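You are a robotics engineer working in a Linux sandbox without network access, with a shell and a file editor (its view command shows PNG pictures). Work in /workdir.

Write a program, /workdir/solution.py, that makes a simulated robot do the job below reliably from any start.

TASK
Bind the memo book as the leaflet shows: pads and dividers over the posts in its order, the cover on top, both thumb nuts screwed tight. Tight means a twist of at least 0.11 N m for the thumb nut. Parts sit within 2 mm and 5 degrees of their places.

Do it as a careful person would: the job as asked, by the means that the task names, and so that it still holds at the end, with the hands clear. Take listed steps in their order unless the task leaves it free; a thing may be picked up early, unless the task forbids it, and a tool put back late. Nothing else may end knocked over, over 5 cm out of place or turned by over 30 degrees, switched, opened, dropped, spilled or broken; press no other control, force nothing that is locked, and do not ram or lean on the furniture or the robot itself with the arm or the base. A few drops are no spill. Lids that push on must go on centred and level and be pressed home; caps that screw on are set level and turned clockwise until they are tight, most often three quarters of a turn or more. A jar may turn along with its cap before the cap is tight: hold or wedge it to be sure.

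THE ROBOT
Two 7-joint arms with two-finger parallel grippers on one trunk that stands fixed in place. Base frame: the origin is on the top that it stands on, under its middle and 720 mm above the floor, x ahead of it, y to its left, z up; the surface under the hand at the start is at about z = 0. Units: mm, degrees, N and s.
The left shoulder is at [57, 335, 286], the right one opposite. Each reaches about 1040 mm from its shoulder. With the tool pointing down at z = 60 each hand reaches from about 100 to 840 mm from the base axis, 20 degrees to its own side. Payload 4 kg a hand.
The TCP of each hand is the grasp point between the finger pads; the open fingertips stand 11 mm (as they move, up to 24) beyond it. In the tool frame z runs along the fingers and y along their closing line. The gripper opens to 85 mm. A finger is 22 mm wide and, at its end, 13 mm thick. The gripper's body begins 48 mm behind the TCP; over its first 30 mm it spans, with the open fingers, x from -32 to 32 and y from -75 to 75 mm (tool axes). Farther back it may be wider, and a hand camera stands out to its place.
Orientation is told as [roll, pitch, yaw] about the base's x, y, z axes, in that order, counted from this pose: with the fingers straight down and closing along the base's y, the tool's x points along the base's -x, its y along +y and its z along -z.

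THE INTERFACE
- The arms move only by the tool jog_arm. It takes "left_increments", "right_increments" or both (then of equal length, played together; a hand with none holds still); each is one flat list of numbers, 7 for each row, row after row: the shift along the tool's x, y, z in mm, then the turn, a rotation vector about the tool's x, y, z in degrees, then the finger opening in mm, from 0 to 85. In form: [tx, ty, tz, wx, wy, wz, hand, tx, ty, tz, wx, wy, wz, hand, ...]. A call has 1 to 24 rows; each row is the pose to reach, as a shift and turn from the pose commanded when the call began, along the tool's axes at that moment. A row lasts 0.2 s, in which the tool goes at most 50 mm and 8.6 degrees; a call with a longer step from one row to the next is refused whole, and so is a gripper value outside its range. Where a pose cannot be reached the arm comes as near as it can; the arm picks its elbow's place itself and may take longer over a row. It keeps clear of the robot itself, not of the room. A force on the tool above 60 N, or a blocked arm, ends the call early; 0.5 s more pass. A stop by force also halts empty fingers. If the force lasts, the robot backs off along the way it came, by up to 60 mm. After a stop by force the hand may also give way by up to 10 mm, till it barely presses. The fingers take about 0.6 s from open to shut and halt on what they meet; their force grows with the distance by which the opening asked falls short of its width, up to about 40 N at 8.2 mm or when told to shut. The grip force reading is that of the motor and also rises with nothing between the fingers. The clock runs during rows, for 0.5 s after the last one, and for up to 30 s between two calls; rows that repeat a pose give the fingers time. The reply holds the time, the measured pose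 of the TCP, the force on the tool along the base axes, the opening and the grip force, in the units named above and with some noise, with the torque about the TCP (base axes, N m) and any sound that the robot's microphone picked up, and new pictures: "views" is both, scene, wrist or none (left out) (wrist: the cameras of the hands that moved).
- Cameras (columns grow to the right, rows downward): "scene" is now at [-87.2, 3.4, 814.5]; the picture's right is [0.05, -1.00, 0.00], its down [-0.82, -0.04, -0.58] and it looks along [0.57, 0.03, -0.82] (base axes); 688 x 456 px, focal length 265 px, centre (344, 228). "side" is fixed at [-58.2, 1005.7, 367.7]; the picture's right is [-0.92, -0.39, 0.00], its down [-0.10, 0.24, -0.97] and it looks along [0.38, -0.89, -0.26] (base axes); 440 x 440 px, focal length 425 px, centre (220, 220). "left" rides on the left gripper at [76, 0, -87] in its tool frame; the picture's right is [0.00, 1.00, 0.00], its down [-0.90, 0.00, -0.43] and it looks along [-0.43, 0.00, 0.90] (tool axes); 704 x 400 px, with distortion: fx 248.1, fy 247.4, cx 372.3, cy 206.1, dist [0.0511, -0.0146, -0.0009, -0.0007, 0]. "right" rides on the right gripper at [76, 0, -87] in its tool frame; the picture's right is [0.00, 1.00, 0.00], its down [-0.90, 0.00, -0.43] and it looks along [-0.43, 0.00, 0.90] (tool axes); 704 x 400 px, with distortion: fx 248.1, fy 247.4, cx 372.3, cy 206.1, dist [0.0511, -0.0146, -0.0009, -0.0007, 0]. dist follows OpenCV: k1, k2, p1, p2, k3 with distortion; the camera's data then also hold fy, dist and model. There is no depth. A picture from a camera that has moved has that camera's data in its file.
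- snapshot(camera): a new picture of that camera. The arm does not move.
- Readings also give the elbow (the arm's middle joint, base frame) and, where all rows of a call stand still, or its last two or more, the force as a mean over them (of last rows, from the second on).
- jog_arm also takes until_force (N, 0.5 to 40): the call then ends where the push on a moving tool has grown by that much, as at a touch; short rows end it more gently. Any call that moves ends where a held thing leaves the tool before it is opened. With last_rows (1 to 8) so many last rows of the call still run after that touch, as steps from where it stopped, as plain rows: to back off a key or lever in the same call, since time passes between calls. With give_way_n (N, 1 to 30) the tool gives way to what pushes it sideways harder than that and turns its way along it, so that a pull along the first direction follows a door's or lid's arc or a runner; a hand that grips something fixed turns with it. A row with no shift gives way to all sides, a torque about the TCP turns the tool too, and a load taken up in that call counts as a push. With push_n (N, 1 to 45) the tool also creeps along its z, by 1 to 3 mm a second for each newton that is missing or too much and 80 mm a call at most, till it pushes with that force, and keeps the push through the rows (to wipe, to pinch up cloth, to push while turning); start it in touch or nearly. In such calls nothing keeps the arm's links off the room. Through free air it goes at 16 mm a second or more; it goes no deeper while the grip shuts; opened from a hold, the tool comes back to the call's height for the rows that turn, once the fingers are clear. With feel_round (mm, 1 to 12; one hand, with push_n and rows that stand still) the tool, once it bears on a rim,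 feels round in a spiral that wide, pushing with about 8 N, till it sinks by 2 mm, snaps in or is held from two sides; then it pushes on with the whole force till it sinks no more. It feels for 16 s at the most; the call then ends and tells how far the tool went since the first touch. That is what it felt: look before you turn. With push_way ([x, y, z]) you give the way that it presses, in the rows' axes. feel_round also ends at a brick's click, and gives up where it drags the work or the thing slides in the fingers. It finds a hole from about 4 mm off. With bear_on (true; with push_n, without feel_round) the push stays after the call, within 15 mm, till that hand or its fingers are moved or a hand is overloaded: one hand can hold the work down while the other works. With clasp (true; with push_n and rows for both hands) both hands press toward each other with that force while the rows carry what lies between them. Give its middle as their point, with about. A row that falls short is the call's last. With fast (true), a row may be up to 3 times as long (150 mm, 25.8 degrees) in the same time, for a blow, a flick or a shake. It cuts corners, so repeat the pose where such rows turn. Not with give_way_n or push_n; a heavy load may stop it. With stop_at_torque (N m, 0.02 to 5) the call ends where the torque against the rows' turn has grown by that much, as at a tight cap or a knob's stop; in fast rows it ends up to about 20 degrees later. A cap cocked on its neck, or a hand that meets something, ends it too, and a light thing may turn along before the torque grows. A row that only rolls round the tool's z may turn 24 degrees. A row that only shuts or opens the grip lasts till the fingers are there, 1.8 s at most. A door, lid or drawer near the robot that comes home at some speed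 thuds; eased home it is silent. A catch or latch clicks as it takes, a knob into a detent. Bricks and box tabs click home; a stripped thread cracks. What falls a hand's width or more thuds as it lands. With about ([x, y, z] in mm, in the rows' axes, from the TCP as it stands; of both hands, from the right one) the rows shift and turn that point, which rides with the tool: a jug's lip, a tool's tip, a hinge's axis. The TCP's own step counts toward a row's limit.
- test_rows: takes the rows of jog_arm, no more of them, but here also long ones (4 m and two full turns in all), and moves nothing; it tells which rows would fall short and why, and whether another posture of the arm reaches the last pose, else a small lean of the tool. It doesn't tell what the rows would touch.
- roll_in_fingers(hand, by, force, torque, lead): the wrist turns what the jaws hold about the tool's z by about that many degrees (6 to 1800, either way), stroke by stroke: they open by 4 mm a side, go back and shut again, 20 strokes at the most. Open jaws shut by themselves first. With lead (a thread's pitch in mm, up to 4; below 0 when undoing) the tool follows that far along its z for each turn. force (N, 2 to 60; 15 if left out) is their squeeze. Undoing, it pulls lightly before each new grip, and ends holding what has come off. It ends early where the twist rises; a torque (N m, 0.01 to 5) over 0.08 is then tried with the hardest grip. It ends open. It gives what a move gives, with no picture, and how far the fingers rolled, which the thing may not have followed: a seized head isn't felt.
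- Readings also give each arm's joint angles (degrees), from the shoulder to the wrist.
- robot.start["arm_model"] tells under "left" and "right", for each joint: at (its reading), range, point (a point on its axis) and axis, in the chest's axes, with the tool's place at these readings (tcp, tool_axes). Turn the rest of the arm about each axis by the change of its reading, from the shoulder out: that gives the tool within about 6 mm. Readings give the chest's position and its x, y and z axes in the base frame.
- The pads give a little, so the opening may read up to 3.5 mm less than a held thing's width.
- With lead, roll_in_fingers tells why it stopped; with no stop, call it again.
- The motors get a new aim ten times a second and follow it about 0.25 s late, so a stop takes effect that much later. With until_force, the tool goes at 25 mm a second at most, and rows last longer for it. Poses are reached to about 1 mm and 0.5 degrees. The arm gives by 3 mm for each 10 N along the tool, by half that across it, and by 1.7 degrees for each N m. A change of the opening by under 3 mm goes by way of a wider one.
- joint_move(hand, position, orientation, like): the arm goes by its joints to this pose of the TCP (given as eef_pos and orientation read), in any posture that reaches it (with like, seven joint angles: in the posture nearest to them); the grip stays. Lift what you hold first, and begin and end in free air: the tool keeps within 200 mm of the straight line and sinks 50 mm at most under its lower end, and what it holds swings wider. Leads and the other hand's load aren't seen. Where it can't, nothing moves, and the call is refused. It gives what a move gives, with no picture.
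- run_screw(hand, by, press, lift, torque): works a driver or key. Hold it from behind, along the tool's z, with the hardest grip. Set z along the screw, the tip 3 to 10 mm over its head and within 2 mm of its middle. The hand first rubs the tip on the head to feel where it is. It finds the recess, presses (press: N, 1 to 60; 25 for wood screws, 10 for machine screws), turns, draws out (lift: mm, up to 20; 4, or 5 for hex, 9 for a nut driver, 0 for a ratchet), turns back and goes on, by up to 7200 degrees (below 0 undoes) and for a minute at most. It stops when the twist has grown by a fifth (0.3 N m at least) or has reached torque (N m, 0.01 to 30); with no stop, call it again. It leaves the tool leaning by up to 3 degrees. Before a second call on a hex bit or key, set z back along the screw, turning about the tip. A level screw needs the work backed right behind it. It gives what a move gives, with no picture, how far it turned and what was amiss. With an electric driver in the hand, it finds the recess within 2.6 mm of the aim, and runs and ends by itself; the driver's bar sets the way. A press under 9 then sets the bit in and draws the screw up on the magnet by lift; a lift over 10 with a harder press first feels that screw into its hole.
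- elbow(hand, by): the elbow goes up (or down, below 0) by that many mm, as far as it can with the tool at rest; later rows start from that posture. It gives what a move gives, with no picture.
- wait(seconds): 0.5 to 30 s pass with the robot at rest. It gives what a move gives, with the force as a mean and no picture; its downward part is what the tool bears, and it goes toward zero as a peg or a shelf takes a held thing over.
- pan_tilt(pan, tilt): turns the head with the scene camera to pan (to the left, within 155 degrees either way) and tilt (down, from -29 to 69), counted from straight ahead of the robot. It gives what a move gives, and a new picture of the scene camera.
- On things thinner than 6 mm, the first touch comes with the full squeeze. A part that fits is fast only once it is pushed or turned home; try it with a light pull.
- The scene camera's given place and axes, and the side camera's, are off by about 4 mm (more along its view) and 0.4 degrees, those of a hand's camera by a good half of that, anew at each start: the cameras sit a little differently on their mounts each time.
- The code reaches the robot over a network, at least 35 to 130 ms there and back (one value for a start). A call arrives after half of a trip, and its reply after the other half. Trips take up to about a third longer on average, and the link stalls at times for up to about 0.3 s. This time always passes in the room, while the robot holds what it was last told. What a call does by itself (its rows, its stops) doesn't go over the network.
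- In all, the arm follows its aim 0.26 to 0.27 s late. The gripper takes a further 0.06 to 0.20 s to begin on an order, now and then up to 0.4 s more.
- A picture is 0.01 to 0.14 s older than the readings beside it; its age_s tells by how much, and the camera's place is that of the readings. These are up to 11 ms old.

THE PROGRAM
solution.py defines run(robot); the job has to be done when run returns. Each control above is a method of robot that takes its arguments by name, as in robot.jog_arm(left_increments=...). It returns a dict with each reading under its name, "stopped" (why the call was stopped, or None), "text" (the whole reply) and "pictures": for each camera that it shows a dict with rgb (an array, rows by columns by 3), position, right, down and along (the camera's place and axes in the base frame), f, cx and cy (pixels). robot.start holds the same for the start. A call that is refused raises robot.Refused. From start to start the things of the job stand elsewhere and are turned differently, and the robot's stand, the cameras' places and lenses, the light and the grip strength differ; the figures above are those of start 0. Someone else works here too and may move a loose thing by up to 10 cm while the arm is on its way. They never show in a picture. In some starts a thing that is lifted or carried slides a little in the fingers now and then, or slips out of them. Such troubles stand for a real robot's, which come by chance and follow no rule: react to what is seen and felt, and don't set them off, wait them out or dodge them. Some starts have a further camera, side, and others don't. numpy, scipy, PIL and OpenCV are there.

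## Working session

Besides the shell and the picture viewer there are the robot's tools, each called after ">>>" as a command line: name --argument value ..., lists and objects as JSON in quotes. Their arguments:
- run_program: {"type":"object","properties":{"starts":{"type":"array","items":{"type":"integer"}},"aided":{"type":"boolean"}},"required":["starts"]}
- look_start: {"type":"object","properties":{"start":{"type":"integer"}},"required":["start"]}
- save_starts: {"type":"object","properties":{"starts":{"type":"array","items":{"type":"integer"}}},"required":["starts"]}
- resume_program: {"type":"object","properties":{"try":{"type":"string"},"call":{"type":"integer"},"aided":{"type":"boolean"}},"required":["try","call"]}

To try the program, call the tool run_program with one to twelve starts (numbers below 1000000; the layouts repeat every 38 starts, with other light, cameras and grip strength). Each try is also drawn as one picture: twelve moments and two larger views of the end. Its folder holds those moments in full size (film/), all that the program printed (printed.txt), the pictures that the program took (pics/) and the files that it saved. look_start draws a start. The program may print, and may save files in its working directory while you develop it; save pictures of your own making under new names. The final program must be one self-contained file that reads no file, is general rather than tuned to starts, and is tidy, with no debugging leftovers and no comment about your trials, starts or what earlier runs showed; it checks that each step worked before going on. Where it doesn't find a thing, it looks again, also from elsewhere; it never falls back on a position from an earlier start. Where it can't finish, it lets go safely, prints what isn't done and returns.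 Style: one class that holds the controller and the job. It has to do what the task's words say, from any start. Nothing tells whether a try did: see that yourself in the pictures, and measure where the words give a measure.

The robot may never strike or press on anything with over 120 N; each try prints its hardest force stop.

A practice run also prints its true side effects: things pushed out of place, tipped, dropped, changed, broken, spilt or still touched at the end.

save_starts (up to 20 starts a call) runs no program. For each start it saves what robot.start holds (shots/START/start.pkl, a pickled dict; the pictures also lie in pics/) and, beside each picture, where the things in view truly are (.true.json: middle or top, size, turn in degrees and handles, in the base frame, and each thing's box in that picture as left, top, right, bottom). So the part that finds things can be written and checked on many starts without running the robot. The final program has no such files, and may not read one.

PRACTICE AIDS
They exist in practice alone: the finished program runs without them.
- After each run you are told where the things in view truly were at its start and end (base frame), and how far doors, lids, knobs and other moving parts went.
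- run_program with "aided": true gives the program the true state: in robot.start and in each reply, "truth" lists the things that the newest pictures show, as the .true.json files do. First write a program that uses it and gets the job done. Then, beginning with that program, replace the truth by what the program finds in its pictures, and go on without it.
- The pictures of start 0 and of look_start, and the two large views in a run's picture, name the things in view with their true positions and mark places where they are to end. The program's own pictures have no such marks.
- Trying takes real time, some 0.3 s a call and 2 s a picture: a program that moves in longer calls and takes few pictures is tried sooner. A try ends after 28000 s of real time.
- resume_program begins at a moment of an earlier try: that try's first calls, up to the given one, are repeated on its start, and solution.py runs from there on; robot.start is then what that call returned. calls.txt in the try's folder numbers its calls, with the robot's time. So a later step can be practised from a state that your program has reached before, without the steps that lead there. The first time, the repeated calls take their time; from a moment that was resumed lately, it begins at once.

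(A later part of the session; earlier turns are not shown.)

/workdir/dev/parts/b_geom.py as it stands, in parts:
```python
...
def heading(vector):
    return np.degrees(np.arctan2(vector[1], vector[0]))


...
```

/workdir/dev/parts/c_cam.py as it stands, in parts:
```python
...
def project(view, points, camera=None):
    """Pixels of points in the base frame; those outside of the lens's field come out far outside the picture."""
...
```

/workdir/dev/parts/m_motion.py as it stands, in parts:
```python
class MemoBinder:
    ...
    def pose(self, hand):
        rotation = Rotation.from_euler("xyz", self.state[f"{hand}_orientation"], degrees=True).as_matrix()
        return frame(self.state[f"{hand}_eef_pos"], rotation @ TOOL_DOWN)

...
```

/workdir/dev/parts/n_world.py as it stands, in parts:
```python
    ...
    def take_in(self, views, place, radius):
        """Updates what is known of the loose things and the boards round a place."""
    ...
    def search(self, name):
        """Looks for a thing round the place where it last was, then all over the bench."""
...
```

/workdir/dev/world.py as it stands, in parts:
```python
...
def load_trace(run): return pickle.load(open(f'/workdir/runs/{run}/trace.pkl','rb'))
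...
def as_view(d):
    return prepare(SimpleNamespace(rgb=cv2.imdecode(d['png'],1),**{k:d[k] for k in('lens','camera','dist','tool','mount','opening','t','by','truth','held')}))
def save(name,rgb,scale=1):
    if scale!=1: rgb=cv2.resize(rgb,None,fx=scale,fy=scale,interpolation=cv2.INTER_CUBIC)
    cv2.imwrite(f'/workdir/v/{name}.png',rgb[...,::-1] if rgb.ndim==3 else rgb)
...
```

```bash
cd /workdir; cat dev/parts/p_job.py; cat dev/trace.py; cat dev/mk.sh
```

```text
    # ----------------------------------------------------------------------------------------------------- binding

    def ready_for_book(self):
        held = self.held
        return self.strain_at_book(held.hand, held.name, held.grip, held.width, self.ground_at_book(), slack=1.5) < np.inf

    def slide_down(self, seat):
        """Lowers the held sheet over the posts, easing it sideways where it rubs; tells whether it is on them."""
        hand = self.held.hand
        for _ in range(3):
            before = self.held_bottom()
            if before > POST_TOP - 5:
                self.creep(hand, shifted(self.pose(hand), UP * (max(seat, POST_TOP - 7) - before)), 4.5, 20)
            if self.held_bottom() < POST_TOP - 5:
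                self.creep(hand, shifted(self.pose(hand), UP * (seat - self.held_bottom())), 4.5, 4)
            if self.held_bottom() < seat + 1.5 or self.held_bottom() > before - 0.7:
                break
            self.move(hand, shifted(self.pose(hand), np.clip(0.25 * self.force(hand), -0.7, 0.7) * [1, 1, 0]))
        return self.held_bottom() < max(seat + 1.5, POST_TOP - 7)

    def thread(self):
        """Puts the held sheet over the posts and tells whether it lies in its place then."""
        held = self.held

        def tool_at(bottom):
            return self.on_posts(held.name, bottom) @ inverse(held.grip)

        for x, y in ((0, 0), (0, 0), (1.6, 0), (-1.6, 0), (0, 1.6), (0, -1.6)):
            if not self.carry(tool_at(POST_TOP + 20)) or not self.ready_for_book():
                break
            self.align(held.hand, shifted(tool_at(POST_TOP + 3.5), [x, y, 0]))
            if self.slide_down(self.seat_for(held.name, held.grip, held.width, self.ground_at_book())):
                self.let_go()
                break
            self.move(held.hand, shifted(self.pose(held.hand), UP * 15), 5)
        if self.held is not None:
            self.set_down()
            return False
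        return self.over_book(self.last_places[held.name], 200, 140) and self.lies_bound(held.hand, held.name)

    def looks_at_book(self, hand):
        """Yields pictures of the book, from another side each time."""
        yaw = 90 if np.sin(np.radians(yaw_and_lean(self.pose(hand))[0])) > 0 else -90
        for turned, distance in ((0, 185), (90, 200), (-90, 230)):
            yield from self.look_at(hand, self.book[:3, 3] + UP * self.stack_top(), distance, (0,), yaw + turned)

    def feel_height(self, hand, spot, expected, force):
        """Presses the shut fingertips on a spot of the book and tells how high that lies."""
        self.set_opening(hand, 0)
        place, yaw = apply(self.book, [*spot, 0]) * [1, 1, 0], yaw_and_lean(self.pose(hand))[0]
        for turned, pitch in itertools.product((0, 180), (0, 12, -12)):
            tool = tool_pose(place + UP * (expected + 11 * abs(np.sin(np.radians(pitch)))), yaw + turned, pitch) @ frame((0, 0, -fingertip(0)))
            above = shifted(tool, UP * (POST_TOP + 18 - expected))
            if self.reachable(hand, tool, 0) and self.travel(hand, above):
                self.align(hand, above)
                self.creep(hand, shifted(tool, -UP * 4), force, 12)
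                height = expected + self.pose(hand)[2, 3] - tool[2, 3]
                self.move(hand, above, 15)
                return height
        return np.inf

    def seen_on_posts(self, hand, name):
        """A picture that shows a sheet with both posts through it, and how far it is from its place then."""
        home = self.on_posts(name, self.stack_top())
        for view in self.looks_at_book(hand):
            fit = fit_sheet([view], name, [shifted(home, UP * z) for z in (0, 6, 14)], (), (2, 2, 5, 4, 4, 2), (9, 5, 2.5, 2.5))
            off = step_between(home, fit.pose)
            if fit.score > 0.45 and np.linalg.norm(off[:2]) < 3.5 and abs(off[5]) < 4:
                return SimpleNamespace(view=view, flat=off[2] < 2 and np.linalg.norm(off[3:5]) < 3)
        return None

    def lies_bound(self, hand, name):
        """Checks that a sheet lies flat on the stack with both posts through it, and presses it home if it hangs high."""
        seen, top = self.seen_on_posts(hand, name), self.stack_top() + SHEET_SIZE[name][2]
        if seen and not seen.flat:
            seen = self.feel_height(hand, (0, HOLES[0, 1] - 4), top, 10) < top + 2 and self.seen_on_posts(hand, name)
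        if seen:
            self.bound.append(name)
            self.measure_posts(seen.view)
        return bool(seen)

    def nut_tool(self, post, spot, bottom):
        """The tool pose that holds the nut upright over a spot of the book, with its underside at a height."""
        tool = self.screwing_pose(self.held.hand, post, 0)
        return shifted(tool, apply(self.book, [*spot, bottom - BOOK_FACE + NUT_HEIGHT / 2]) - (tool @ self.held.grip)[:3, 3])

    def gauge_nut(self, post):
        """Stands the held nut on the cover to learn how deep it sits in the fingers; a picture only tells its direction."""
        held, top, spot = self.held, self.stack_top(), (HOLES[post, 0] / 4, -8)
        self.align(held.hand, self.nut_tool(post, spot, POST_TOP + 10))
        if not self.creep(held.hand, self.nut_tool(post, spot, top - 6), 3, 13):
            ray = (held.grip - self.mounts[held.hand])[:3, 3]
            held.grip = shifted(held.grip, ray / ray[2] * np.clip(self.held_bottom() - top, -6, 6))
        self.move(held.hand, self.nut_tool(post, spot, POST_TOP + 8), 10)

    def start_nut(self):
        """Sets the held nut level on a free post and turns it on; tells whether it stays there."""
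        held, post = self.held, self.free_post()
        for aside in ((0, 0), (0, 0), (2, 0), (-2, 0), (0, 2), (0, -2)):
            if not self.carry(self.nut_tool(post, HOLES[post], POST_TOP + 16)):
                break
            self.gauge_nut(post)
            self.align(held.hand, self.nut_tool(post, HOLES[post] + aside, POST_TOP + 3))
            self.creep(held.hand, shifted(self.pose(held.hand), -UP * 11), 3, 20)
            self.jog(held.hand, [self.pose(held.hand)], hold=5, push_n=4)
            if self.width(held.hand) > held.width - 4.5 and self.held_bottom() < POST_TOP - 1.3:
                self.held = None
                self.roll(held.hand, 360)
                return self.sits_on_post(held.hand, post)
            self.move(held.hand, shifted(self.pose(held.hand), UP * 15), 5)
        if self.held is not None:
            self.set_down()
        return False

    def roll(self, hand, by):
        """Turns the nut between a hand's fingers clockwise and tells whether it took the full twist."""
        reply = self.call("roll_in_fingers", hand=hand, by=by, force=15, torque=TIGHTEN_TO, lead=THREAD_PITCH)
        self.opening[hand] = 34.0
        return "rose to the torque" in (reply["stopped"] or "")

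    def sits_on_post(self, hand, post):
        self.move(hand, shifted(self.pose(hand), UP * 30), 10)
        home = self.on_post(post, self.stack_top() + 2)
        for view in self.looks_at_book(hand):
            pose = fit_outline([view], NUT_OUTLINE, home, (1.5, 1.5, 3, 0, 0, 0), (7, 4, 2.5), "brass")
            if support([view], NUT_OUTLINE, pose, "brass").rim > 0.5 and pose_gap(pose, home)[0] < 6:
                self.started.append(post)
                return True
        return False

    def tighten(self, post):
        """Turns the nut on a post till it takes the full twist, and tells whether it did."""
        height = self.stack_top() + 5.5 + fingertip(2 * NUT_RADIUS)
        for hand in sorted(HANDS, key=lambda hand: hand != self.active):
            tool = self.screwing_pose(hand, post, height)
            if self.reachable(hand, tool, 40):
                self.take_turn(hand)
                if self.travel(hand, shifted(tool, UP * 28), opening=34):
                    took = any(self.align(hand, tool_pose(tool[:3, 3], yaw_and_lean(self.pose(hand))[0])) and self.roll(hand, 720)
                               for _ in range(6))
                    self.move(hand, shifted(self.pose(hand), UP * 30), 10, opening=34)
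                    return took
        return False

    def holds_tight(self, post):
        """Checks that a nut still takes the full twist, and that it bears on the cover."""
        top = self.stack_top() + NUT_HEIGHT
        return self.tighten(post) and self.feel_height(self.active, HOLES[post], top, 3) < top + 1.0

    def bring(self, name, fit_on):
        """Fetches a thing, clearing the way to it, till fit_on has put it in its place."""
        for _ in range(14):
            move = self.prepare_move(name)
            if move.push:
                self.shove(move.thing, move.push)
            elif self.pick(move):
                if not (move.for_book and self.ready_for_book()):
                    self.set_down()
                elif fit_on():
                    return
        raise RuntimeError(f"the {title(name)} could not be put on")

    # ----------------------------------------------------------------------------------------------------- the job

    def get_to_know_the_bench(self):
        """Finds the book, the leaflet and the parts, and returns the sheets in the order in which they go on."""
        self.find_the_book()
        views, order, measured = [], None, False
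        for hand in self.hands_by_reach(self.book[:3, 3])[::-1]:
            measured |= self.calibrate(hand, (0.7, 0.7, 0, 0, 0, 0.5) if measured else (9, 9, 0, 0, 0, 3))
            order = order or self.read_leaflet()
            views += self.survey_views(hand)
        if not measured:
            raise RuntimeError("the posts could not be measured")
        self.take_in(views, self.bench[:3, 3], 480)
        self.sweep(self.all_found)
        return [*order, "cover"]

    def bind_book(self):
        for name in self.get_to_know_the_bench():
            self.bring(name, self.thread)
        for _ in HOLES:
            self.bring("nut", self.start_nut)
            self.tighten(self.started[-1])
        self.tight = [post for post in self.started if self.holds_tight(post)]

    def run(self):
        trouble = "a nut did not come tight"
        try:
            self.bind_book()
        except RuntimeError as error:
            trouble = str(error)
        if self.held is not None:
            self.set_down()
        for hand in HANDS:
            self.park(hand)
        left = [title(name) for name in SHEET_SIZE if name not in self.bound] + ["thumb nut"] * (len(HOLES) - len(self.tight))
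        print(f"Not done: {trouble}. Still to be bound or tightened: {', '.join(left)}." if left
              else f"The book is bound in the leaflet's order, and both nuts took {TIGHTEN_TO} N m.")


def run(robot):
    MemoBinder(robot).run()


# ======================= development tracing =======================
import os, re, sys, time, pickle, traceback, functools
_log = open('log.txt', 'w', buffering=1); _depth = [0]; _views = []; _B = [None]; _truth = {}
np.set_printoptions(linewidth=200, suppress=True)
def L(*a): print(f"{_B[0].state['t']:6.1f} " + ' ' * _depth[0], *a, file=_log)
def _p(P): return f"({P[0,3]:.1f},{P[1,3]:.1f},{P[2,3]:.1f} y{heading(P[:3,0]):.0f} t{tilt_of(P[:3,2]):.1f})"
def _t(P):
    y, l = yaw_and_lean(P); return f"<{P[0,3]:.1f},{P[1,3]:.1f},{P[2,3]:.1f} y{y:.0f} t{np.linalg.norm(l):.0f}>"
def _kind(n): return {'cover': 'front cover', 'nut': 'thumb nut'}.get(n) or ('punched note pad' if n in PADS else 'tab divider')
def _err(n, P):
    c = [t for t in _truth.get('now', []) if t['name'] == _kind(n)]
    if not c: return ''
    q = apply(P, [6.5 if n in DIVIDERS else 0, 0, 0]); t = min(c, key=lambda t: np.linalg.norm(q - t['centre']))
    return f" err{(q - t['centre']).round(1)}y{0 if n == 'nut' else wrap(heading(P[:3,0]) - t['yaw']):.0f}t{tilt_of(P[:3,2]) - t['tilt']:.0f}"
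def _s(x):
    if isinstance(x, np.ndarray): return _t(x) if x.shape == (4, 4) else str(x.round(1)) if x.size < 8 else 'arr'
    if isinstance(x, float): return f'{x:.1f}'
    if isinstance(x, SimpleNamespace):
        if hasattr(x, 'rgb'): return 'view'
        if hasattr(x, 'grasps'): return f"move[{x.thing.name}{_p(x.thing.pose)} s{x.thing.score:.2f} book={x.for_book} {[g.hand[0] + f'{g.cost:.1f}' for g in x.grasps]} {_s(x.push or (x.grasps[0] if x.grasps else ''))}]"
        if hasattr(x, 'bite'): return f"grasp[{x.hand[0]}{_t(x.tool)} c{x.cost:.1f} u{inverse(x.grip)[0,3]:.0f} p{level_pitch(x.grip):.0f} r{np.degrees(np.arcsin(x.grip[1,2])):.0f} o{x.opening:.0f} b{x.bite:.1f}]"
        if hasattr(x, 'shift'): return f"push[{x.hand[0]}{_t(x.tool)} c{x.cost:.1f} by{x.shift.round()} to{_p(x.result)}]"
        if hasattr(x, 'pose'): return f"{getattr(x, 'name', '')}{_p(x.pose)} s{getattr(x, 'score', 0):.2f}"
        return 'ns'
    if isinstance(x, list): return f'{len(x)}items' if x and not isinstance(x[0], str) else str(x)
    return getattr(x, '__name__', None) or str(x)
def _trace(name, enter=True, after=None, quiet=None):
    f = getattr(MemoBinder, name)
    def g(self, *a, **k):
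        if enter: L(name, *[_s(x) for x in a]); _depth[0] += 1
        try: r = f(self, *a, **k)
        finally: _depth[0] -= enter
        if not (quiet and quiet(r)): L('=' + name, *([] if enter else [_s(x) for x in a]), '->', _s(r), after(self, *a) if after else '')
        return r
    g.__name__ = name; setattr(MemoBinder, name, g)
def _hand(b, h=None, *a):
    h = h if isinstance(h, str) else b.active
    return f"{_t(b.pose(h))} F{b.force(h)} w{b.width(h)}"
def _world(b, views, place, radius):
    return ' '.join(f"{t.name}{_p(t.pose)}s{t.score:.2f}{_err(t.name, t.pose) if radius < 300 else ''}" for t in b.loose_things() + (b.boards if radius > 300 else []) if setattr(t, 'score', getattr(t, 'score', 0)) or radius > 300 or t.views is views) + (f" missing {[n for n in SHEET_SIZE if n not in b.sheets and n not in b.bound]} nuts{len(b.nuts)}" if not b.all_found() else '')
for n in ('bring', 'search', 'sweep', 'pick', 'shove', 'thread', 'set_down', 'start_nut', 'tighten', 'holds_tight', 'lies_bound'): _trace(n, quiet=lambda r: r is None)
_trace('calibrate', False, lambda b, h, l: f"{_p(b.book)} mount{b.mounts[h][:3,3].round(1)}")
_trace('read_leaflet', False, lambda b: _p(b.leaflet))
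_trace('take_in', False, _world)
_trace('reach_down', False, _hand); _trace('creep', False, _hand); _trace('set_opening', False, _hand); _trace('roll', False, _hand)
_trace('still_there', False, lambda b, t, v: _err(t.name, t.pose))
_trace('still_held', False, lambda b: f"grip{b.held.grip[:3,3].round(1)} p{level_pitch(b.held.grip):.1f} r{np.degrees(np.arcsin(b.held.grip[1,2])):.1f} fit{_fit[0]:.2f}{_err(b.held.name, b.held_pose())}" if b.held else _hand(b))
_trace('gauge_nut', False, lambda b, p: f"grip{b.held.grip[:3,3].round(1)}{_err('nut', b.held_pose())}")
_trace('slide_down', False, lambda b, s: f"bottom {b.held_bottom():.1f}")
_trace('feel_height', False); _trace('sits_on_post', False); _trace('measure_posts', False, lambda b, v: _p(b.book))
_trace('ready_for_book', False, quiet=lambda r: r)
_trace('travel', False, lambda b, h, *a: f"{_hand(b, h)} q{b.joints(h).round()}", quiet=lambda r: r)
_trace('look_at', False, quiet=lambda r: r); _trace('park', False, quiet=lambda r: r)
_fit = [0]; _fh = fit_held
def fit_held(*a):
    r = _fh(*a); _fit[0] = r.score; return r
_fs = fit_sheet
def fit_sheet(*a, **k):
    r = _fs(*a, **k)
    if sys._getframe(1).f_code.co_name in ('seen_on_posts', 'still_there'): L(' fit', _s(r), _err(r.name, r.pose))
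    return r
_call = MemoBinder.call
def _call2(self, control, **k):
    r = _call(self, control, **k); _truth['calls'] = _truth.get('calls', 0) + 1
    if 'push_n' in k and self.held: L('pushed', f'bottom {self.held_bottom():.1f}')
    if control == 'joint_move': L('! joint_move', k['hand'])
    if r.get('truth'): _truth['now'] = r['truth']
    if r['stopped'] and 'changed by as much' not in r['stopped']: L('!', control, r['stopped'][:150], r['text'][:150] if r['stopped'] == 'refused' else '', r.get('fingers rolled', ''))
    for line_ in r['text'].split('\n'):
        if re.search('sound|heard|thud|click|crack|microphone', line_): L('!!', line_[:150])
    return r
MemoBinder.call = _call2
_ra = MemoBinder.robot_agrees
def _ra2(self, hand, poses):
    picked = [poses[i] for i in np.unique(np.linspace(0, len(poses) - 1, 24).round().astype(int))]
    try: t = self.robot.test_rows(**self.rows(hand, picked))["text"]
    except self.robot.Refused as e: t = 'would fall short ' + str(e)
    if 'would fall short' in t: L('disagree', _t(self.pose(hand)), _t(poses[-1]), t[:170])
    return 'would fall short' not in t
MemoBinder.robot_agrees = _ra2
_vw = MemoBinder.view
def _vw2(self, camera):
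    v = _vw(self, camera)
    _views.append(dict(t=self.state['t'], by=sys._getframe(1).f_code.co_name, png=cv2.imencode('.png', v.rgb)[1], truth=self.state.get('truth'),
                       held=self.held and (self.held.name, self.held.grip.copy()), book=self.book, bound=list(self.bound),
                       **{k: getattr(v, k) for k in ('lens', 'camera', 'dist', 'tool', 'mount', 'opening')}))
    return v
MemoBinder.view = _vw2
_worlds = []; _nm = MemoBinder.next_move
def _nm2(self, wanted):
    strip = lambda t: SimpleNamespace(**{k: v for k, v in vars(t).items() if k not in ('views', 'fits')})
    _worlds.append(dict(t=self.state['t'], wanted=wanted.name, sheets={n: strip(t) for n, t in self.sheets.items()}, nuts=[strip(t) for t in self.nuts], boards=[strip(t) for t in self.boards],
                        state={k: v for k, v in self.state.items() if k not in ('pictures', 'truth')},
                        **{k: pickle.loads(pickle.dumps(getattr(self, k))) for k in ('book', 'bench', 'leaflet', 'bound', 'started', 'misses', 'mounts', 'active')}, arms={h: SimpleNamespace(**{**vars(a), 'postures': {}}) for h, a in self.arms.items()}))
    t0 = time.process_time(); r = _nm(self, wanted); L('next', _s(r), f'{time.process_time() - t0:.1f}s'); return r
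MemoBinder.next_move = _nm2
def run(robot):
    t0 = time.time(); b = _B[0] = MemoBinder(robot)
    try: b.run()
    except Exception: L(traceback.format_exc()); print(traceback.format_exc()[-400:])
    finally:
        L(f"END bound {len(b.bound)} tight {len(b.tight)} real {time.time() - t0:.0f} cpu {time.process_time():.0f} pics {len(_views)} mem {__import__('resource').getrusage(0).ru_maxrss // 1000}")
        pickle.dump((_views, _worlds), open('trace.pkl', 'wb'))
#!/bin/bash
cd /workdir; cat dev/parts/*.py > solution.py
[ "$1" = final ] || cat dev/trace.py >> solution.py
python -m py_compile solution.py && (python -m pyflakes solution.py 2>/dev/null | head); wc -l solution.py
```

```bash
cd /workdir; dev/mk.sh final; cat dev/world.py dev/t23.py dev/t25.py dev/pic.py dev/exp/drops.py; ls runs | tail -20
```

```text
2096 solution.py
import sys,pickle,time; sys.path.insert(0,'/workdir/dev')
import glob
src=''.join(open(f).read() for f in sorted(glob.glob('/workdir/dev/parts/*.py')))
exec(compile(src,'sol','exec'))
tr=open('/workdir/dev/trace.py').read(); exec(tr[tr.index('def _p('):tr.index('def _trace(')]); _truth={}
np.set_printoptions(linewidth=200, suppress=True)
def load_trace(run): return pickle.load(open(f'/workdir/runs/{run}/trace.pkl','rb'))
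def binder(w):
    b=MemoBinder.__new__(MemoBinder); vars(b).update({k:v for k,v in w.items() if k not in('t','wanted')}); b.close_views=[]; [setattr(a,'postures',{}) for a in b.arms.values()]; b.held=None; b.parking={h:b.parking_place(h) for h in HANDS}; b.opening=dict(left=85,right=85); b.last_places={}
    for t in b.loose_things(): t.views=b.close_views
    return b
def as_view(d):
    return prepare(SimpleNamespace(rgb=cv2.imdecode(d['png'],1),**{k:d[k] for k in('lens','camera','dist','tool','mount','opening','t','by','truth','held')}))
def save(name,rgb,scale=1):
    if scale!=1: rgb=cv2.resize(rgb,None,fx=scale,fy=scale,interpolation=cv2.INTER_CUBIC)
    cv2.imwrite(f'/workdir/v/{name}.png',rgb[...,::-1] if rgb.ndim==3 else rgb)
def draw(im,view,outline,pose,col=(0,0,255),sc=1):
    for p in project(view,apply(pose,outline[:,:3])): cv2.circle(im,(int(round((p[0]*sc+(sc-1)/2)*16)),int(round((p[1]*sc+(sc-1)/2)*16))),12,col,-1,cv2.LINE_AA,4)
exec(open('/workdir/dev/world.py').read())
for arg in sys.argv[1:]:
    run,t=arg.split(':'); views,worlds=load_trace(run); w=min(worlds,key=lambda w:abs(w['t']-float(t)))
    b=binder(w); b.place_book(b.book); b.misses=[]; t0=time.time(); m=b.next_move(b.wanted(w['wanted']))
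    print(f"{run} {w['t']:.0f} {time.time()-t0:.1f}s",_s(m)[5:])
    print('   ',[_s(g) for g in b.grasps(b.wanted(w['wanted']),True)][:2])
exec(open('/workdir/dev/world.py').read())
run,t=sys.argv[1].split(':'); views,worlds=load_trace(run); w=min(worlds,key=lambda w:abs(w['t']-float(t)))
b=binder(w); b.place_book(b.book); b.misses=[]; thing=b.wanted(w['wanted'])
print(_s(thing), [_s(x) for x in b.boards], _p(b.leaflet))
solids=b.solids((thing,)); plans=sorted((nut_grasps if thing.name=='nut' else sheet_grasps)(thing,height_map(solids,thing.pose[:3,3])),key=lambda p:p.cost)
print(len(plans)); seen=set()
names=['mast','wall','side','sill','leaf','card','beads','f1','f2','s1','s2']
for p in plans:
    key=(round(level_pitch(p.grip)/10),round(inverse(p.grip)[0,3]/12))
    if key in seen: continue
    seen.add(key)
    for flip in (np.eye(4),HALF_TURN):
        g=SimpleNamespace(**{**vars(p),'hand':sys.argv[2],'tool':p.tool@flip,'grip':flip@p.grip})
        cl=[clearance([g.tool],hand_spheres(g.opening),[s]) for s in b.room()]; i=np.argmin(cl)
        if cl[i]>-8: print(_s(g),names[i],f'{cl[i]:.0f} strain {b.strain(g.hand,g.tool,g.opening):.1f} hover {b.strain(g.hand,b.way_up(g.tool,g.opening).high):.1f} way {b.way_up(g.tool,g.opening).gap:.0f} desc {b.strain_of_descent(g.hand,g.tool,g.opening,solids):.1f} body {clearance([g.tool], HAND_BODY, [TABLE, *solids]):.0f}')
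exec(open('/workdir/dev/world.py').read())
run=sys.argv[1]; views,worlds=load_trace(run); ims=[]
for t in map(float,sys.argv[2:]):
    d=min(views,key=lambda d:abs(d['t']-t)); im=cv2.imdecode(d['png'],1)
    im=cv2.resize(im,(704,400)) if im.shape[1]!=704 else im
    cv2.putText(im,f"{d['t']:.0f} {d['by']}",(4,16),0,.6,(255,255,0),2); ims.append(im)
if len(ims)%2 and len(ims)>1: ims.append(ims[0]*0)
save('pic',np.vstack([np.hstack(ims[i:i+2]) for i in range(0,len(ims),2)]))
_tv = MemoBinder.travel; _drops = {}; _rng = [None]
def _tv2(self, hand, goal, height=105.0, load=np.zeros((0, 4)), opening=None, look=False):
    key = (len(self.bound), len(self.started))
    if self.held and len(load) and self.over_book(goal[:3, 3], 140, 90) and _drops.get(key, 0) < 1:
        poses = next(self.ways(hand, goal, height, np.vstack([hand_spheres(self.width(hand)), load])), None)
        if poses:
            _drops[key] = 1; d = _rng[0].uniform(0, 100); fine = [self.pose(hand)]
            for p in poses: fine += line(fine[-1], p, 5, 2)
            k = max([i for i, p in enumerate(fine) if np.linalg.norm((p - goal)[:2, 3]) >= d] or [0]); a = max(k - 6, 0)
            way = [p for p in poses if np.linalg.norm((p - goal)[:2, 3]) > np.linalg.norm((fine[a] - goal)[:2, 3]) + 1]
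            self.jog(hand, way + line(way[-1] if way else self.pose(hand), fine[a])); was = self.opening[hand]
            self.jog(hand, line(self.pose(hand), fine[min(k + 2, len(fine) - 1)], 25), opening=self.held.width + 8, hold=2)
            self.jog(hand, [self.pose(hand)], opening=was, hold=3, look=True)
            t = true_of(self, self.held.name, self.held_pose()[:3, 3])
            L('DROP', self.held.name, f'd{d:.0f}', _p(self.held_pose()), 'stack', self.stack_top(), [(np.round(np.array(t['centre']) - self.bench[:3, 3]).tolist(), t['yaw'], t['tilt']) for t in _truth.get('now', []) if t['name'] == _kind(self.held.name) and np.linalg.norm((np.array(t['centre']) - self.held_pose()[:3, 3])[:2]) < 110])
            return False
    return _tv(self, hand, goal, height, load, opening, look)
MemoBinder.travel = _tv2
MemoBinder.tighten = lambda self, post: True
MemoBinder.holds_tight = lambda self, post: True
_sw = MemoBinder.sweep; _sweeps = [0]
def _sw2(self, found):
    _sweeps[0] += not found()
    if _sweeps[0] > 2: raise RuntimeError('too many sweeps')
    return _sw(self, found)
MemoBinder.sweep = _sw2
def experiment(b):
    _rng[0] = np.random.default_rng(int(abs(sum(b.state['left_eef_pos']) * 10 + b.state['pictures']['scene']['rgb'].sum() % 1000)))
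    b.run()
022_start46
022_start52
022_start57
022_start58
023_start102
023_start130
023_start138
023_start141
023_start173
023_start177
023_start180
023_start99
024_start29
024_start33
024_start35
024_start36
024_start37
024_start68
024_start72
024_start84
```

```bash
cd /workdir; for r in 024_start29 024_start72 024_start84; do echo == $r; grep -n -A14 "DROP nut" runs/$r/log.txt | cut -c1-260 | head -50; done
```

```text
== 024_start29
448:1369.2    DROP nut d76 (240.1,208.4,77.4 y13 t0.2) stack 49.0 [([-74.0, 23.0, 8.0], -40.0, 0)]
449-1369.2    =still_held -> False <239.6,207.5,102.8 y-137 t0> F[ 0.1  0.1 -0.3] w12.1
450-1369.2   =start_nut -> False 
451-1369.2   next move[nut(332.3,311.9,7.7 y0 t0.0) s0.85 book=True ['l2.3', 'l2.4', 'r2.7', 'r2.8'] grasp[l<332.3,311.9,28.3 y-30 t0> c2.3 u0 p0 r0 o41 b11.0]] 3.1s
452-1380.6   =take_in 2items [332.3 311.9   7.7] 160 -> None nut(331.7,312.7,7.1 y0 t0.0)s0.86 err[-0.3 -0.3  0.1]y0t0 nut(216.3,202.8,7.2 y-0 t0.0)s0.77 err[ 0.3 -0.2 -0.8]y0t0
453-1380.6   next move[nut(331.7,312.7,7.1 y0 t0.0) s0.86 book=True ['l2.3', 'l2.4', 'r2.7', 'r2.8'] grasp[l<331.7,312.7,27.7 y-30 t0> c2.3 u-0 p-0 r0 o41 b11.0]] 2.4s
454-1380.6   pick move[nut(331.7,312.7,7.1 y0 t0.0) s0.86 book=True ['l2.3', 'l2.4', 'r2.7', 'r2.8'] grasp[l<331.7,312.7,27.7 y-30 t0> c2.3 u-0 p-0 r0 o41 b11.0]]
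455-1385.6    =still_there nut(331.8,312.7,6.8 y0 t0.0) s0.86 view -> True  err[-0.2 -0.3 -0.2]y0t0
456-1396.0    =creep left <331.8,312.7,27.4 y-30 t0> 3.5 10 -> True <331.7,312.1,27.6 y-30 t0> F[-0.6 -1.1 -0.8] w40.5
457-1397.0    =reach_down left <331.8,312.7,27.4 y-30 t0> 40.6 -> True <331.3,313.3,27.7 y-30 t0> F[-0.3  0.4  0. ] w40.5
458-1398.2    =set_opening left 11.6 -> True <331.3,313.3,27.6 y-30 t0> F[ 0.2  1.  -0.3] w20.3
459-1400.6    =creep left <331.3,313.3,59.6 y-30 t0> 15 0 -> True <331.7,313.7,59.0 y-30 t0> F[-0.5  0.7 -0.3] w20.3
460-1402.0    =still_held -> True grip[-0.1 -0.1 19.7] p0.3 r0.2 fit0.77 err[-1.1  0.2  0.8]y0t0
461-1402.0   =pick -> True 
462-1402.0   start_nut
--
486:1498.4    DROP nut d30 (284.5,156.3,81.7 y-66 t0.3) stack 49.0 [([18.0, 39.0, 60.0], 22.0, 0), ([-16.0, -19.0, 56.0], -108.0, 0)]
487-1498.4    =still_held -> False <284.4,154.5,100.9 y-96 t0> F[0.9 0.3 0. ] w11.7
488-1498.4   =start_nut -> False 
489-1498.4   search nut
490-1502.2    =take_in 2items [284.5 156.3   0. ] 220 -> None  missing [] nuts0
491-1502.2    =take_in 2items [289.7 178.8   8. ] 220 -> None  missing [] nuts0
492-1507.9    =take_in 2items [284.5 156.3   0. ] 220 -> None  missing [] nuts0
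493-1507.9    =take_in 2items [289.7 178.8   8. ] 220 -> None  missing [] nuts0
494-1507.9    sweep <lambda>
495-1513.0     =take_in 2items [139.8 110.2   0. ] 220 -> None  missing [] nuts0
496-1517.2     =take_in 2items [329.8  70.2   0. ] 220 -> None  missing [] nuts0
497-1522.5     =take_in 2items [ 579.8 -149.8    0. ] 220 -> None  missing [] nuts0
498-1526.7     =take_in 2items [ 349.8 -179.8    0. ] 220 -> None  missing [] nuts0
499-1529.2     =travel left <156.3,-97.8,186.8 y-44 t0> 105.0 [] 85 True -> False <283.4,559.7,260.0 y-14 t0> F[ 0.2 -0.6  0.5] w85.2 q[  -7.    5.   43.  112.   -4.   65. -114.]
500-1541.9     =take_in 2items [ 119.8 -159.8    0. ] 220 -> None  missing [] nuts0
== 024_start72
493:1570.8    DROP nut d47 (332.9,250.4,80.7 y-5 t0.0) stack 49.0 [([28.0, 173.0, 7.0], -169.0, 0), ([59.0, 95.0, 8.0], -142.0, 0)]
494-1570.8    =still_held -> False <332.3,250.5,99.9 y160 t0> F[-0.5 -0.6  0.1] w11.3
495-1570.8   =start_nut -> False 
496-1570.8   next move[nut(317.8,353.2,7.1 y-0 t0.0) s0.77 book=True ['l3.4', 'l3.4', 'r5.0', 'r5.3'] grasp[l<317.8,353.2,27.7 y165 t0> c3.4 u-0 p0 r-0 o41 b11.0]] 1.3s
497-1575.8   =take_in 2items [317.8 353.2   7.1] 160 -> None nut(349.6,274.6,7.4 y-0 t0.0)s0.88 err[ 0.6 -0.4 -0.6]y0t0 nut(318.2,352.9,7.2 y-0 t0.0)s0.81 err[ 0.2 -0.1  0.2]y0t0
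498-1575.8   next move[nut(349.6,274.6,7.4 y-0 t0.0) s0.88 book=True ['l0.7', 'l0.7', 'r1.4', 'r1.6'] grasp[l<349.6,274.6,28.1 y-180 t0> c0.7 u-0 p0 r-0 o41 b11.0]] 1.2s
499-1575.8   pick move[nut(349.6,274.6,7.4 y-0 t0.0) s0.88 book=True ['l0.7', 'l0.7', 'r1.4', 'r1.6'] grasp[l<349.6,274.6,28.1 y-180 t0> c0.7 u-0 p0 r-0 o41 b11.0]]
500-1580.3    =still_there nut(349.7,274.6,7.3 y0 t0.0) s0.88 view -> True  err[ 0.7 -0.4 -0.7]y0t0
501-1589.8    =creep left <349.7,274.6,27.9 y-180 t0> 3.5 10 -> True <350.1,274.4,28.0 y180 t0> F[ 0.1  0.6 -0.7] w40.1
502-1590.7    =reach_down left <349.7,274.6,27.9 y-180 t0> 40.6 -> True <349.6,274.1,27.9 y-180 t0> F[0. 0. 1.] w40.1
503-1592.1    =set_opening left 11.6 -> True <349.2,274.2,27.7 y-180 t0> F[ 0.5 -0.6 -0.6] w20.8
504-1594.5    =creep left <349.2,274.2,59.7 y-180 t0> 15 0 -> True <349.2,275.3,59.6 y-180 t0> F[ 0.   0.9 -0.1] w20.8
505-1595.9    =still_held -> True grip[ 0.6 -0.2 19.7] p0.0 r0.1 fit0.77 err[0.5 0.6 0.3]y0t0
506-1595.9   =pick -> True 
507-1595.9   start_nut
--
529:1677.3    DROP nut d39 (310.1,178.3,80.1 y-155 t0.5) stack 49.0 [([21.0, 12.0, 56.0], 61.0, 0), ([18.0, 41.0, 60.0], -160.0, 0)]
530-1677.3    =still_held -> False <309.9,178.0,99.0 y175 t0> F[0.3 0.6 1. ] w11.4
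531-1677.3   =start_nut -> False 
532-1677.3   search nut
533-1680.7    =take_in 2items [310.1 178.3   0. ] 220 -> None  missing [] nuts0
534-1680.7    =take_in 2items [290.6 180.    8. ] 220 -> None  missing [] nuts0
535-1686.5    =take_in 2items [310.1 178.3   0. ] 220 -> None  missing [] nuts0
536-1686.5    =take_in 2items [290.6 180.    8. ] 220 -> None  missing [] nuts0
537-1686.5    sweep <lambda>
538-1696.4     =take_in 2items [140. 250.   0.] 220 -> None  missing [] nuts0
539-1704.6     =take_in 2items [330. 290.   0.] 220 -> None nut(335.9,165.4,7.5 y-0 t0.0)s0.74 err[ 24.9 -26.6 -48.5]y0t0
540-1704.6   next move[nut(335.9,165.4,7.5 y-0 t0.0) s0.74 book=True ['l9.1', 'r10.5', 'r10.6', 'l10.8'] grasp[l<347.1,165.4,28.5 y-180 t28> c9.1 u11 p-28 r-0 o41 b7.8]] 0.5s
541-1712.3   =take_in 2items [335.9 165.4   7.5] 160 -> None 
542-1712.3   next move[nut(335.9,165.4,7.5 y-0 t0.0) s0.44 book=True ['l8.7', 'r10.5', 'r10.6', 'l11.1'] grasp[l<347.1,165.4,28.5 y-180 t28> c8.7 u11 p-28 r-0 o41 b7.8]] 0.5s
543-1718.7   =take_in 2items [335.9 165.4   7.5] 160 -> None  missing [] nuts0
== 024_start84
433:1491.3    DROP nut d78 (324.9,-13.2,80.2 y13 t0.4) stack 49.0 [([43.0, 132.0, 8.0], -145.0, 0)]
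434-1491.3    =still_held -> False <325.1,-13.0,100.6 y103 t1> F[-1.  -0.1  0.9] w11.6
435-1491.3   =start_nut -> False 
436-1491.3   next move[nut(237.3,-241.9,7.0 y-0 t0.0) s0.79 book=True ['l0.0', 'l0.2', 'r6.1', 'r7.2'] grasp[l<237.3,-241.9,27.6 y105 t0> c0.0 u-0 p0 r-0 o41 b11.0]] 1.3s
437-1496.3   =take_in 2items [ 237.3 -241.9    7. ] 160 -> None nut(296.8,-307.7,7.3 y0 t0.0)s0.79 err[-1.2  0.3 -0.7]y0t0
438-1496.3   next move[nut(296.8,-307.7,7.3 y0 t0.0) s0.79 book=True ['l1.9', 'l2.0', 'r4.7', 'r4.8'] grasp[l<296.8,-307.7,27.9 y105 t0> c1.9 u-0 p0 r-0 o41 b11.0]] 2.8s
439-1496.3   pick move[nut(296.8,-307.7,7.3 y0 t0.0) s0.79 book=True ['l1.9', 'l2.0', 'r4.7', 'r4.8'] grasp[l<296.8,-307.7,27.9 y105 t0> c1.9 u-0 p0 r-0 o41 b11.0]]
440-1501.8    =still_there nut(297.2,-307.6,6.9 y-0 t0.0) s0.79 view -> True  err[-0.8  0.4 -1.1]y0t0
441-1511.4    =creep left <297.2,-307.6,27.5 y105 t0> 3.5 10 -> True <297.3,-307.4,28.1 y105 t0> F[-0.4 -0.6 -0.4] w40.6
442-1512.4    =reach_down left <297.2,-307.6,27.5 y105 t0> 40.6 -> True <297.4,-307.3,27.0 y105 t0> F[-0.1 -0.2  0.1] w40.6
443-1513.8    =set_opening left 11.6 -> True <297.4,-307.3,27.0 y105 t0> F[0.6 0.8 0.4] w20.6
444-1516.1    =creep left <297.4,-307.3,59.0 y105 t0> 15 0 -> True <297.0,-307.9,59.3 y105 t0> F[ 0.  -0.5  0.2] w20.6
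445-1517.5    =still_held -> True grip[ 0.3  0.3 19.7] p0.5 r0.1 fit0.77 err[-0.6  0.  -0.5]y0t0
446-1517.5   =pick -> True 
447-1517.5   start_nut
--
474:1601.9    DROP nut d72 (316.6,-99.6,82.9 y-2 t0.2) stack 49.0 [([17.0, 41.0, 60.0], -132.0, 0)]
475-1601.9    =still_held -> False <316.9,-99.7,103.1 y118 t0> F[ 0.2  0.5 -1.1] w12.0
476-1601.9   =start_nut -> False 
477-1601.9   search nut
478-1605.5    =take_in 2items [316.6 -99.6   0. ] 220 -> None nut(480.3,-13.5,10.5 y-0 t90.0)s0.82 err[ 0.3 -0.5 -0.5]y0t-0
479-1605.5   next move[nut(480.3,-13.5,10.5 y-0 t90.0) s0.82 book=True [] ] 0.3s
480-1611.8   =take_in 2items [480.3 -13.5  10.5] 160 -> None nut(480.1,-13.2,9.9 y-159 t90.0)s0.77 err[ 0.1 -0.2 -1.1]y0t-0
481-1611.8   next move[nut(480.1,-13.2,9.9 y-159 t90.0) s0.77 book=True [] ] 0.3s
482-1616.7   =take_in 2items [480.1 -13.2   9.9] 160 -> None nut(480.4,-13.3,10.1 y120 t90.0)s0.79 err[ 0.4 -0.3 -0.9]y0t-0
483-1616.7   next move[nut(480.4,-13.3,10.1 y120 t90.0) s0.79 book=True [] ] 0.3s
484-1616.7   pick move[nut(480.4,-13.3,10.1 y120 t90.0) s0.79 book=True [] ]
485-1616.7   =pick -> False 
486-1616.7   next move[nut(480.4,-13.3,10.1 y120 t90.0) s0.79 book=True [] ] 0.3s
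487-1624.9   =take_in 2items [480.4 -13.3  10.1] 160 -> None nut(480.1,-13.5,10.3 y-78 t90.0)s0.71 err[ 0.1 -0.5 -0.7]y0t-0
488-1624.9   next move[nut(480.1,-13.5,10.3 y-78 t90.0) s0.71 book=True [] ] 0.3s
```

```bash
cd /workdir; export OMP_NUM_THREADS=1 OPENBLAS_NUM_THREADS=1; grep -l "nut([^)]*t90.0)" runs/*/log.txt; grep -c "nut([^)]*t90.0)" $(grep -l "nut([^)]*t90.0)" runs/*/log.txt); cat > dev/t30.py <<'E'
exec(open('/workdir/dev/world.py').read())
import re
rows=[]
for run in sys.argv[1:]:
    views,worlds=load_trace(run)
    seen=set()
    for line_ in open(f'/workdir/runs/{run}/log.txt'):
        m=re.search(r'^\s*([\d.]+) .*=take_in.* 160 .*nut\(([-\d.]+),([-\d.]+),([-\d.]+) y([-\d]+) t90',line_)
        if not m: continue
        t,x,y,z,yaw=map(float,m.groups()); 
        ds=[d for d in views if t-4<d['t']<=t+.1][-2:]
        ims=[]
        for d in ds:
            v=as_view(d); p=project(v,np.array([[x,y,z]]))[0]
            im=cv2.getRectSubPix(v.rgb,(56,56),tuple(map(float,p))); im=cv2.resize(im,None,fx=3,fy=3,interpolation=cv2.INTER_CUBIC)
            cv2.putText(im,f"{run[4:]} {d['t']:.0f}",(2,12),0,.4,(255,255,0),1); ims.append(im)
        rows+=ims
rows=rows[:40]
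while len(rows)%8: rows.append(rows[0]*0)
save('pic',np.vstack([np.hstack(rows[i:i+8]) for i in range(0,len(rows),8)]))
E
python dev/t30.py $(for f in $(grep -l "nut([^)]*t90.0)" runs/*/log.txt); do d=$(dirname $f); [ -f $d/trace.pkl ] && basename $d; done | sort -r)
```

```text
runs/012_start13/log.txt
runs/012_start31/log.txt
runs/015_start39/log.txt
runs/015_start41/log.txt
runs/017_start20/log.txt
runs/017_start9/log.txt
runs/022_start119/log.txt
runs/022_start17/log.txt
runs/022_start46/log.txt
runs/022_start52/log.txt
runs/022_start58/log.txt
runs/023_start130/log.txt
runs/024_start29/log.txt
runs/024_start36/log.txt
runs/024_start37/log.txt
runs/024_start72/log.txt
runs/024_start84/log.txt
runs/012_start13/log.txt:1
runs/012_start31/log.txt:10
runs/015_start39/log.txt:1
runs/015_start41/log.txt:1
runs/017_start20/log.txt:1
runs/017_start9/log.txt:2
runs/022_start119/log.txt:2
runs/022_start17/log.txt:1
runs/022_start46/log.txt:3
runs/022_start52/log.txt:25
runs/022_start58/log.txt:3
runs/023_start130/log.txt:2
runs/024_start29/log.txt:4
runs/024_start36/log.txt:5
runs/024_start37/log.txt:1
runs/024_start72/log.txt:4
runs/024_start84/log.txt:79
```

View /workdir/v/pic.png

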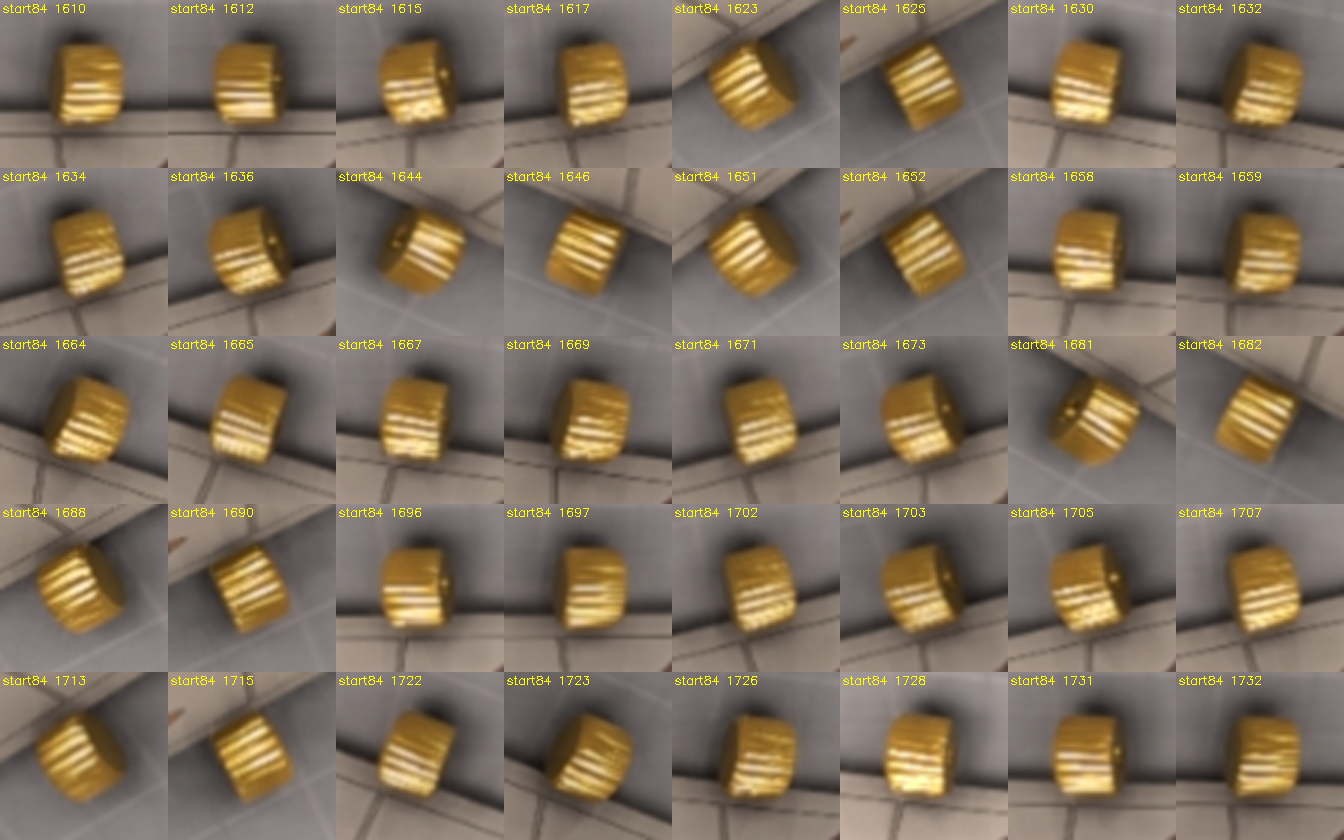

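```bash
cd /workdir; export OMP_NUM_THREADS=1 OPENBLAS_NUM_THREADS=1; cat > dev/t31.py <<'E'
exec(open('/workdir/dev/world.py').read())
for run in sys.argv[1:]:
    views,worlds=load_trace(run); last=None; out=[]
    for w in worlds:
        for n in w['nuts']:
            if not n.standing and (last is None or np.abs(n.pose-last).max()>0): out.append(f"{w['t']:.0f}:({n.pose[0,3]:.0f},{n.pose[1,3]:.0f})a{heading(n.pose[:3,2]):.0f}"); last=n.pose
    print(run,' '.join(out[:40]))
E
python dev/t31.py 024_start84 022_start52 024_start36 022_start46 022_start58 024_start72 024_start29
```

```text
024_start84 1606:(480,-13)a17 1612:(480,-13)a90 1617:(480,-13)a-90 1625:(480,-14)a-90 1632:(480,-13)a-89 1636:(480,-13)a-89 1646:(480,-13)a-95 1652:(480,-14)a-89 1659:(480,-13)a-91 1665:(480,-13)a-90 1669:(480,-13)a-89 1673:(480,-13)a-91 1682:(480,-13)a-94 1690:(480,-13)a-89 1697:(480,-13)a89 1703:(480,-13)a-89 1707:(480,-13)a-92 1715:(480,-14)a-89 1723:(480,-13)a-89 1728:(480,-13)a88 1732:(480,-13)a90 1743:(480,-13)a95 1755:(480,-13)a88 1769:(480,-13)a-85 1781:(479,-13)a90 1793:(480,-13)a-93 1799:(480,-13)a91
022_start52 2111:(342,-373)a114 2117:(342,-373)a-64 2123:(342,-373)a-63 2129:(342,-373)a-63 2136:(342,-373)a114 2143:(341,-373)a-65 2150:(342,-373)a-60 2160:(341,-373)a-65 2172:(342,-373)a-61
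024_start36 976:(426,-227)a108 1454:(185,-140)a-75
022_start46 537:(336,35)a-173
022_start58 493:(177,-307)a150 1190:(191,-240)a105
024_start72 1733:(329,214)a170
024_start29 803:(202,202)a178 1466:(217,202)a56
```

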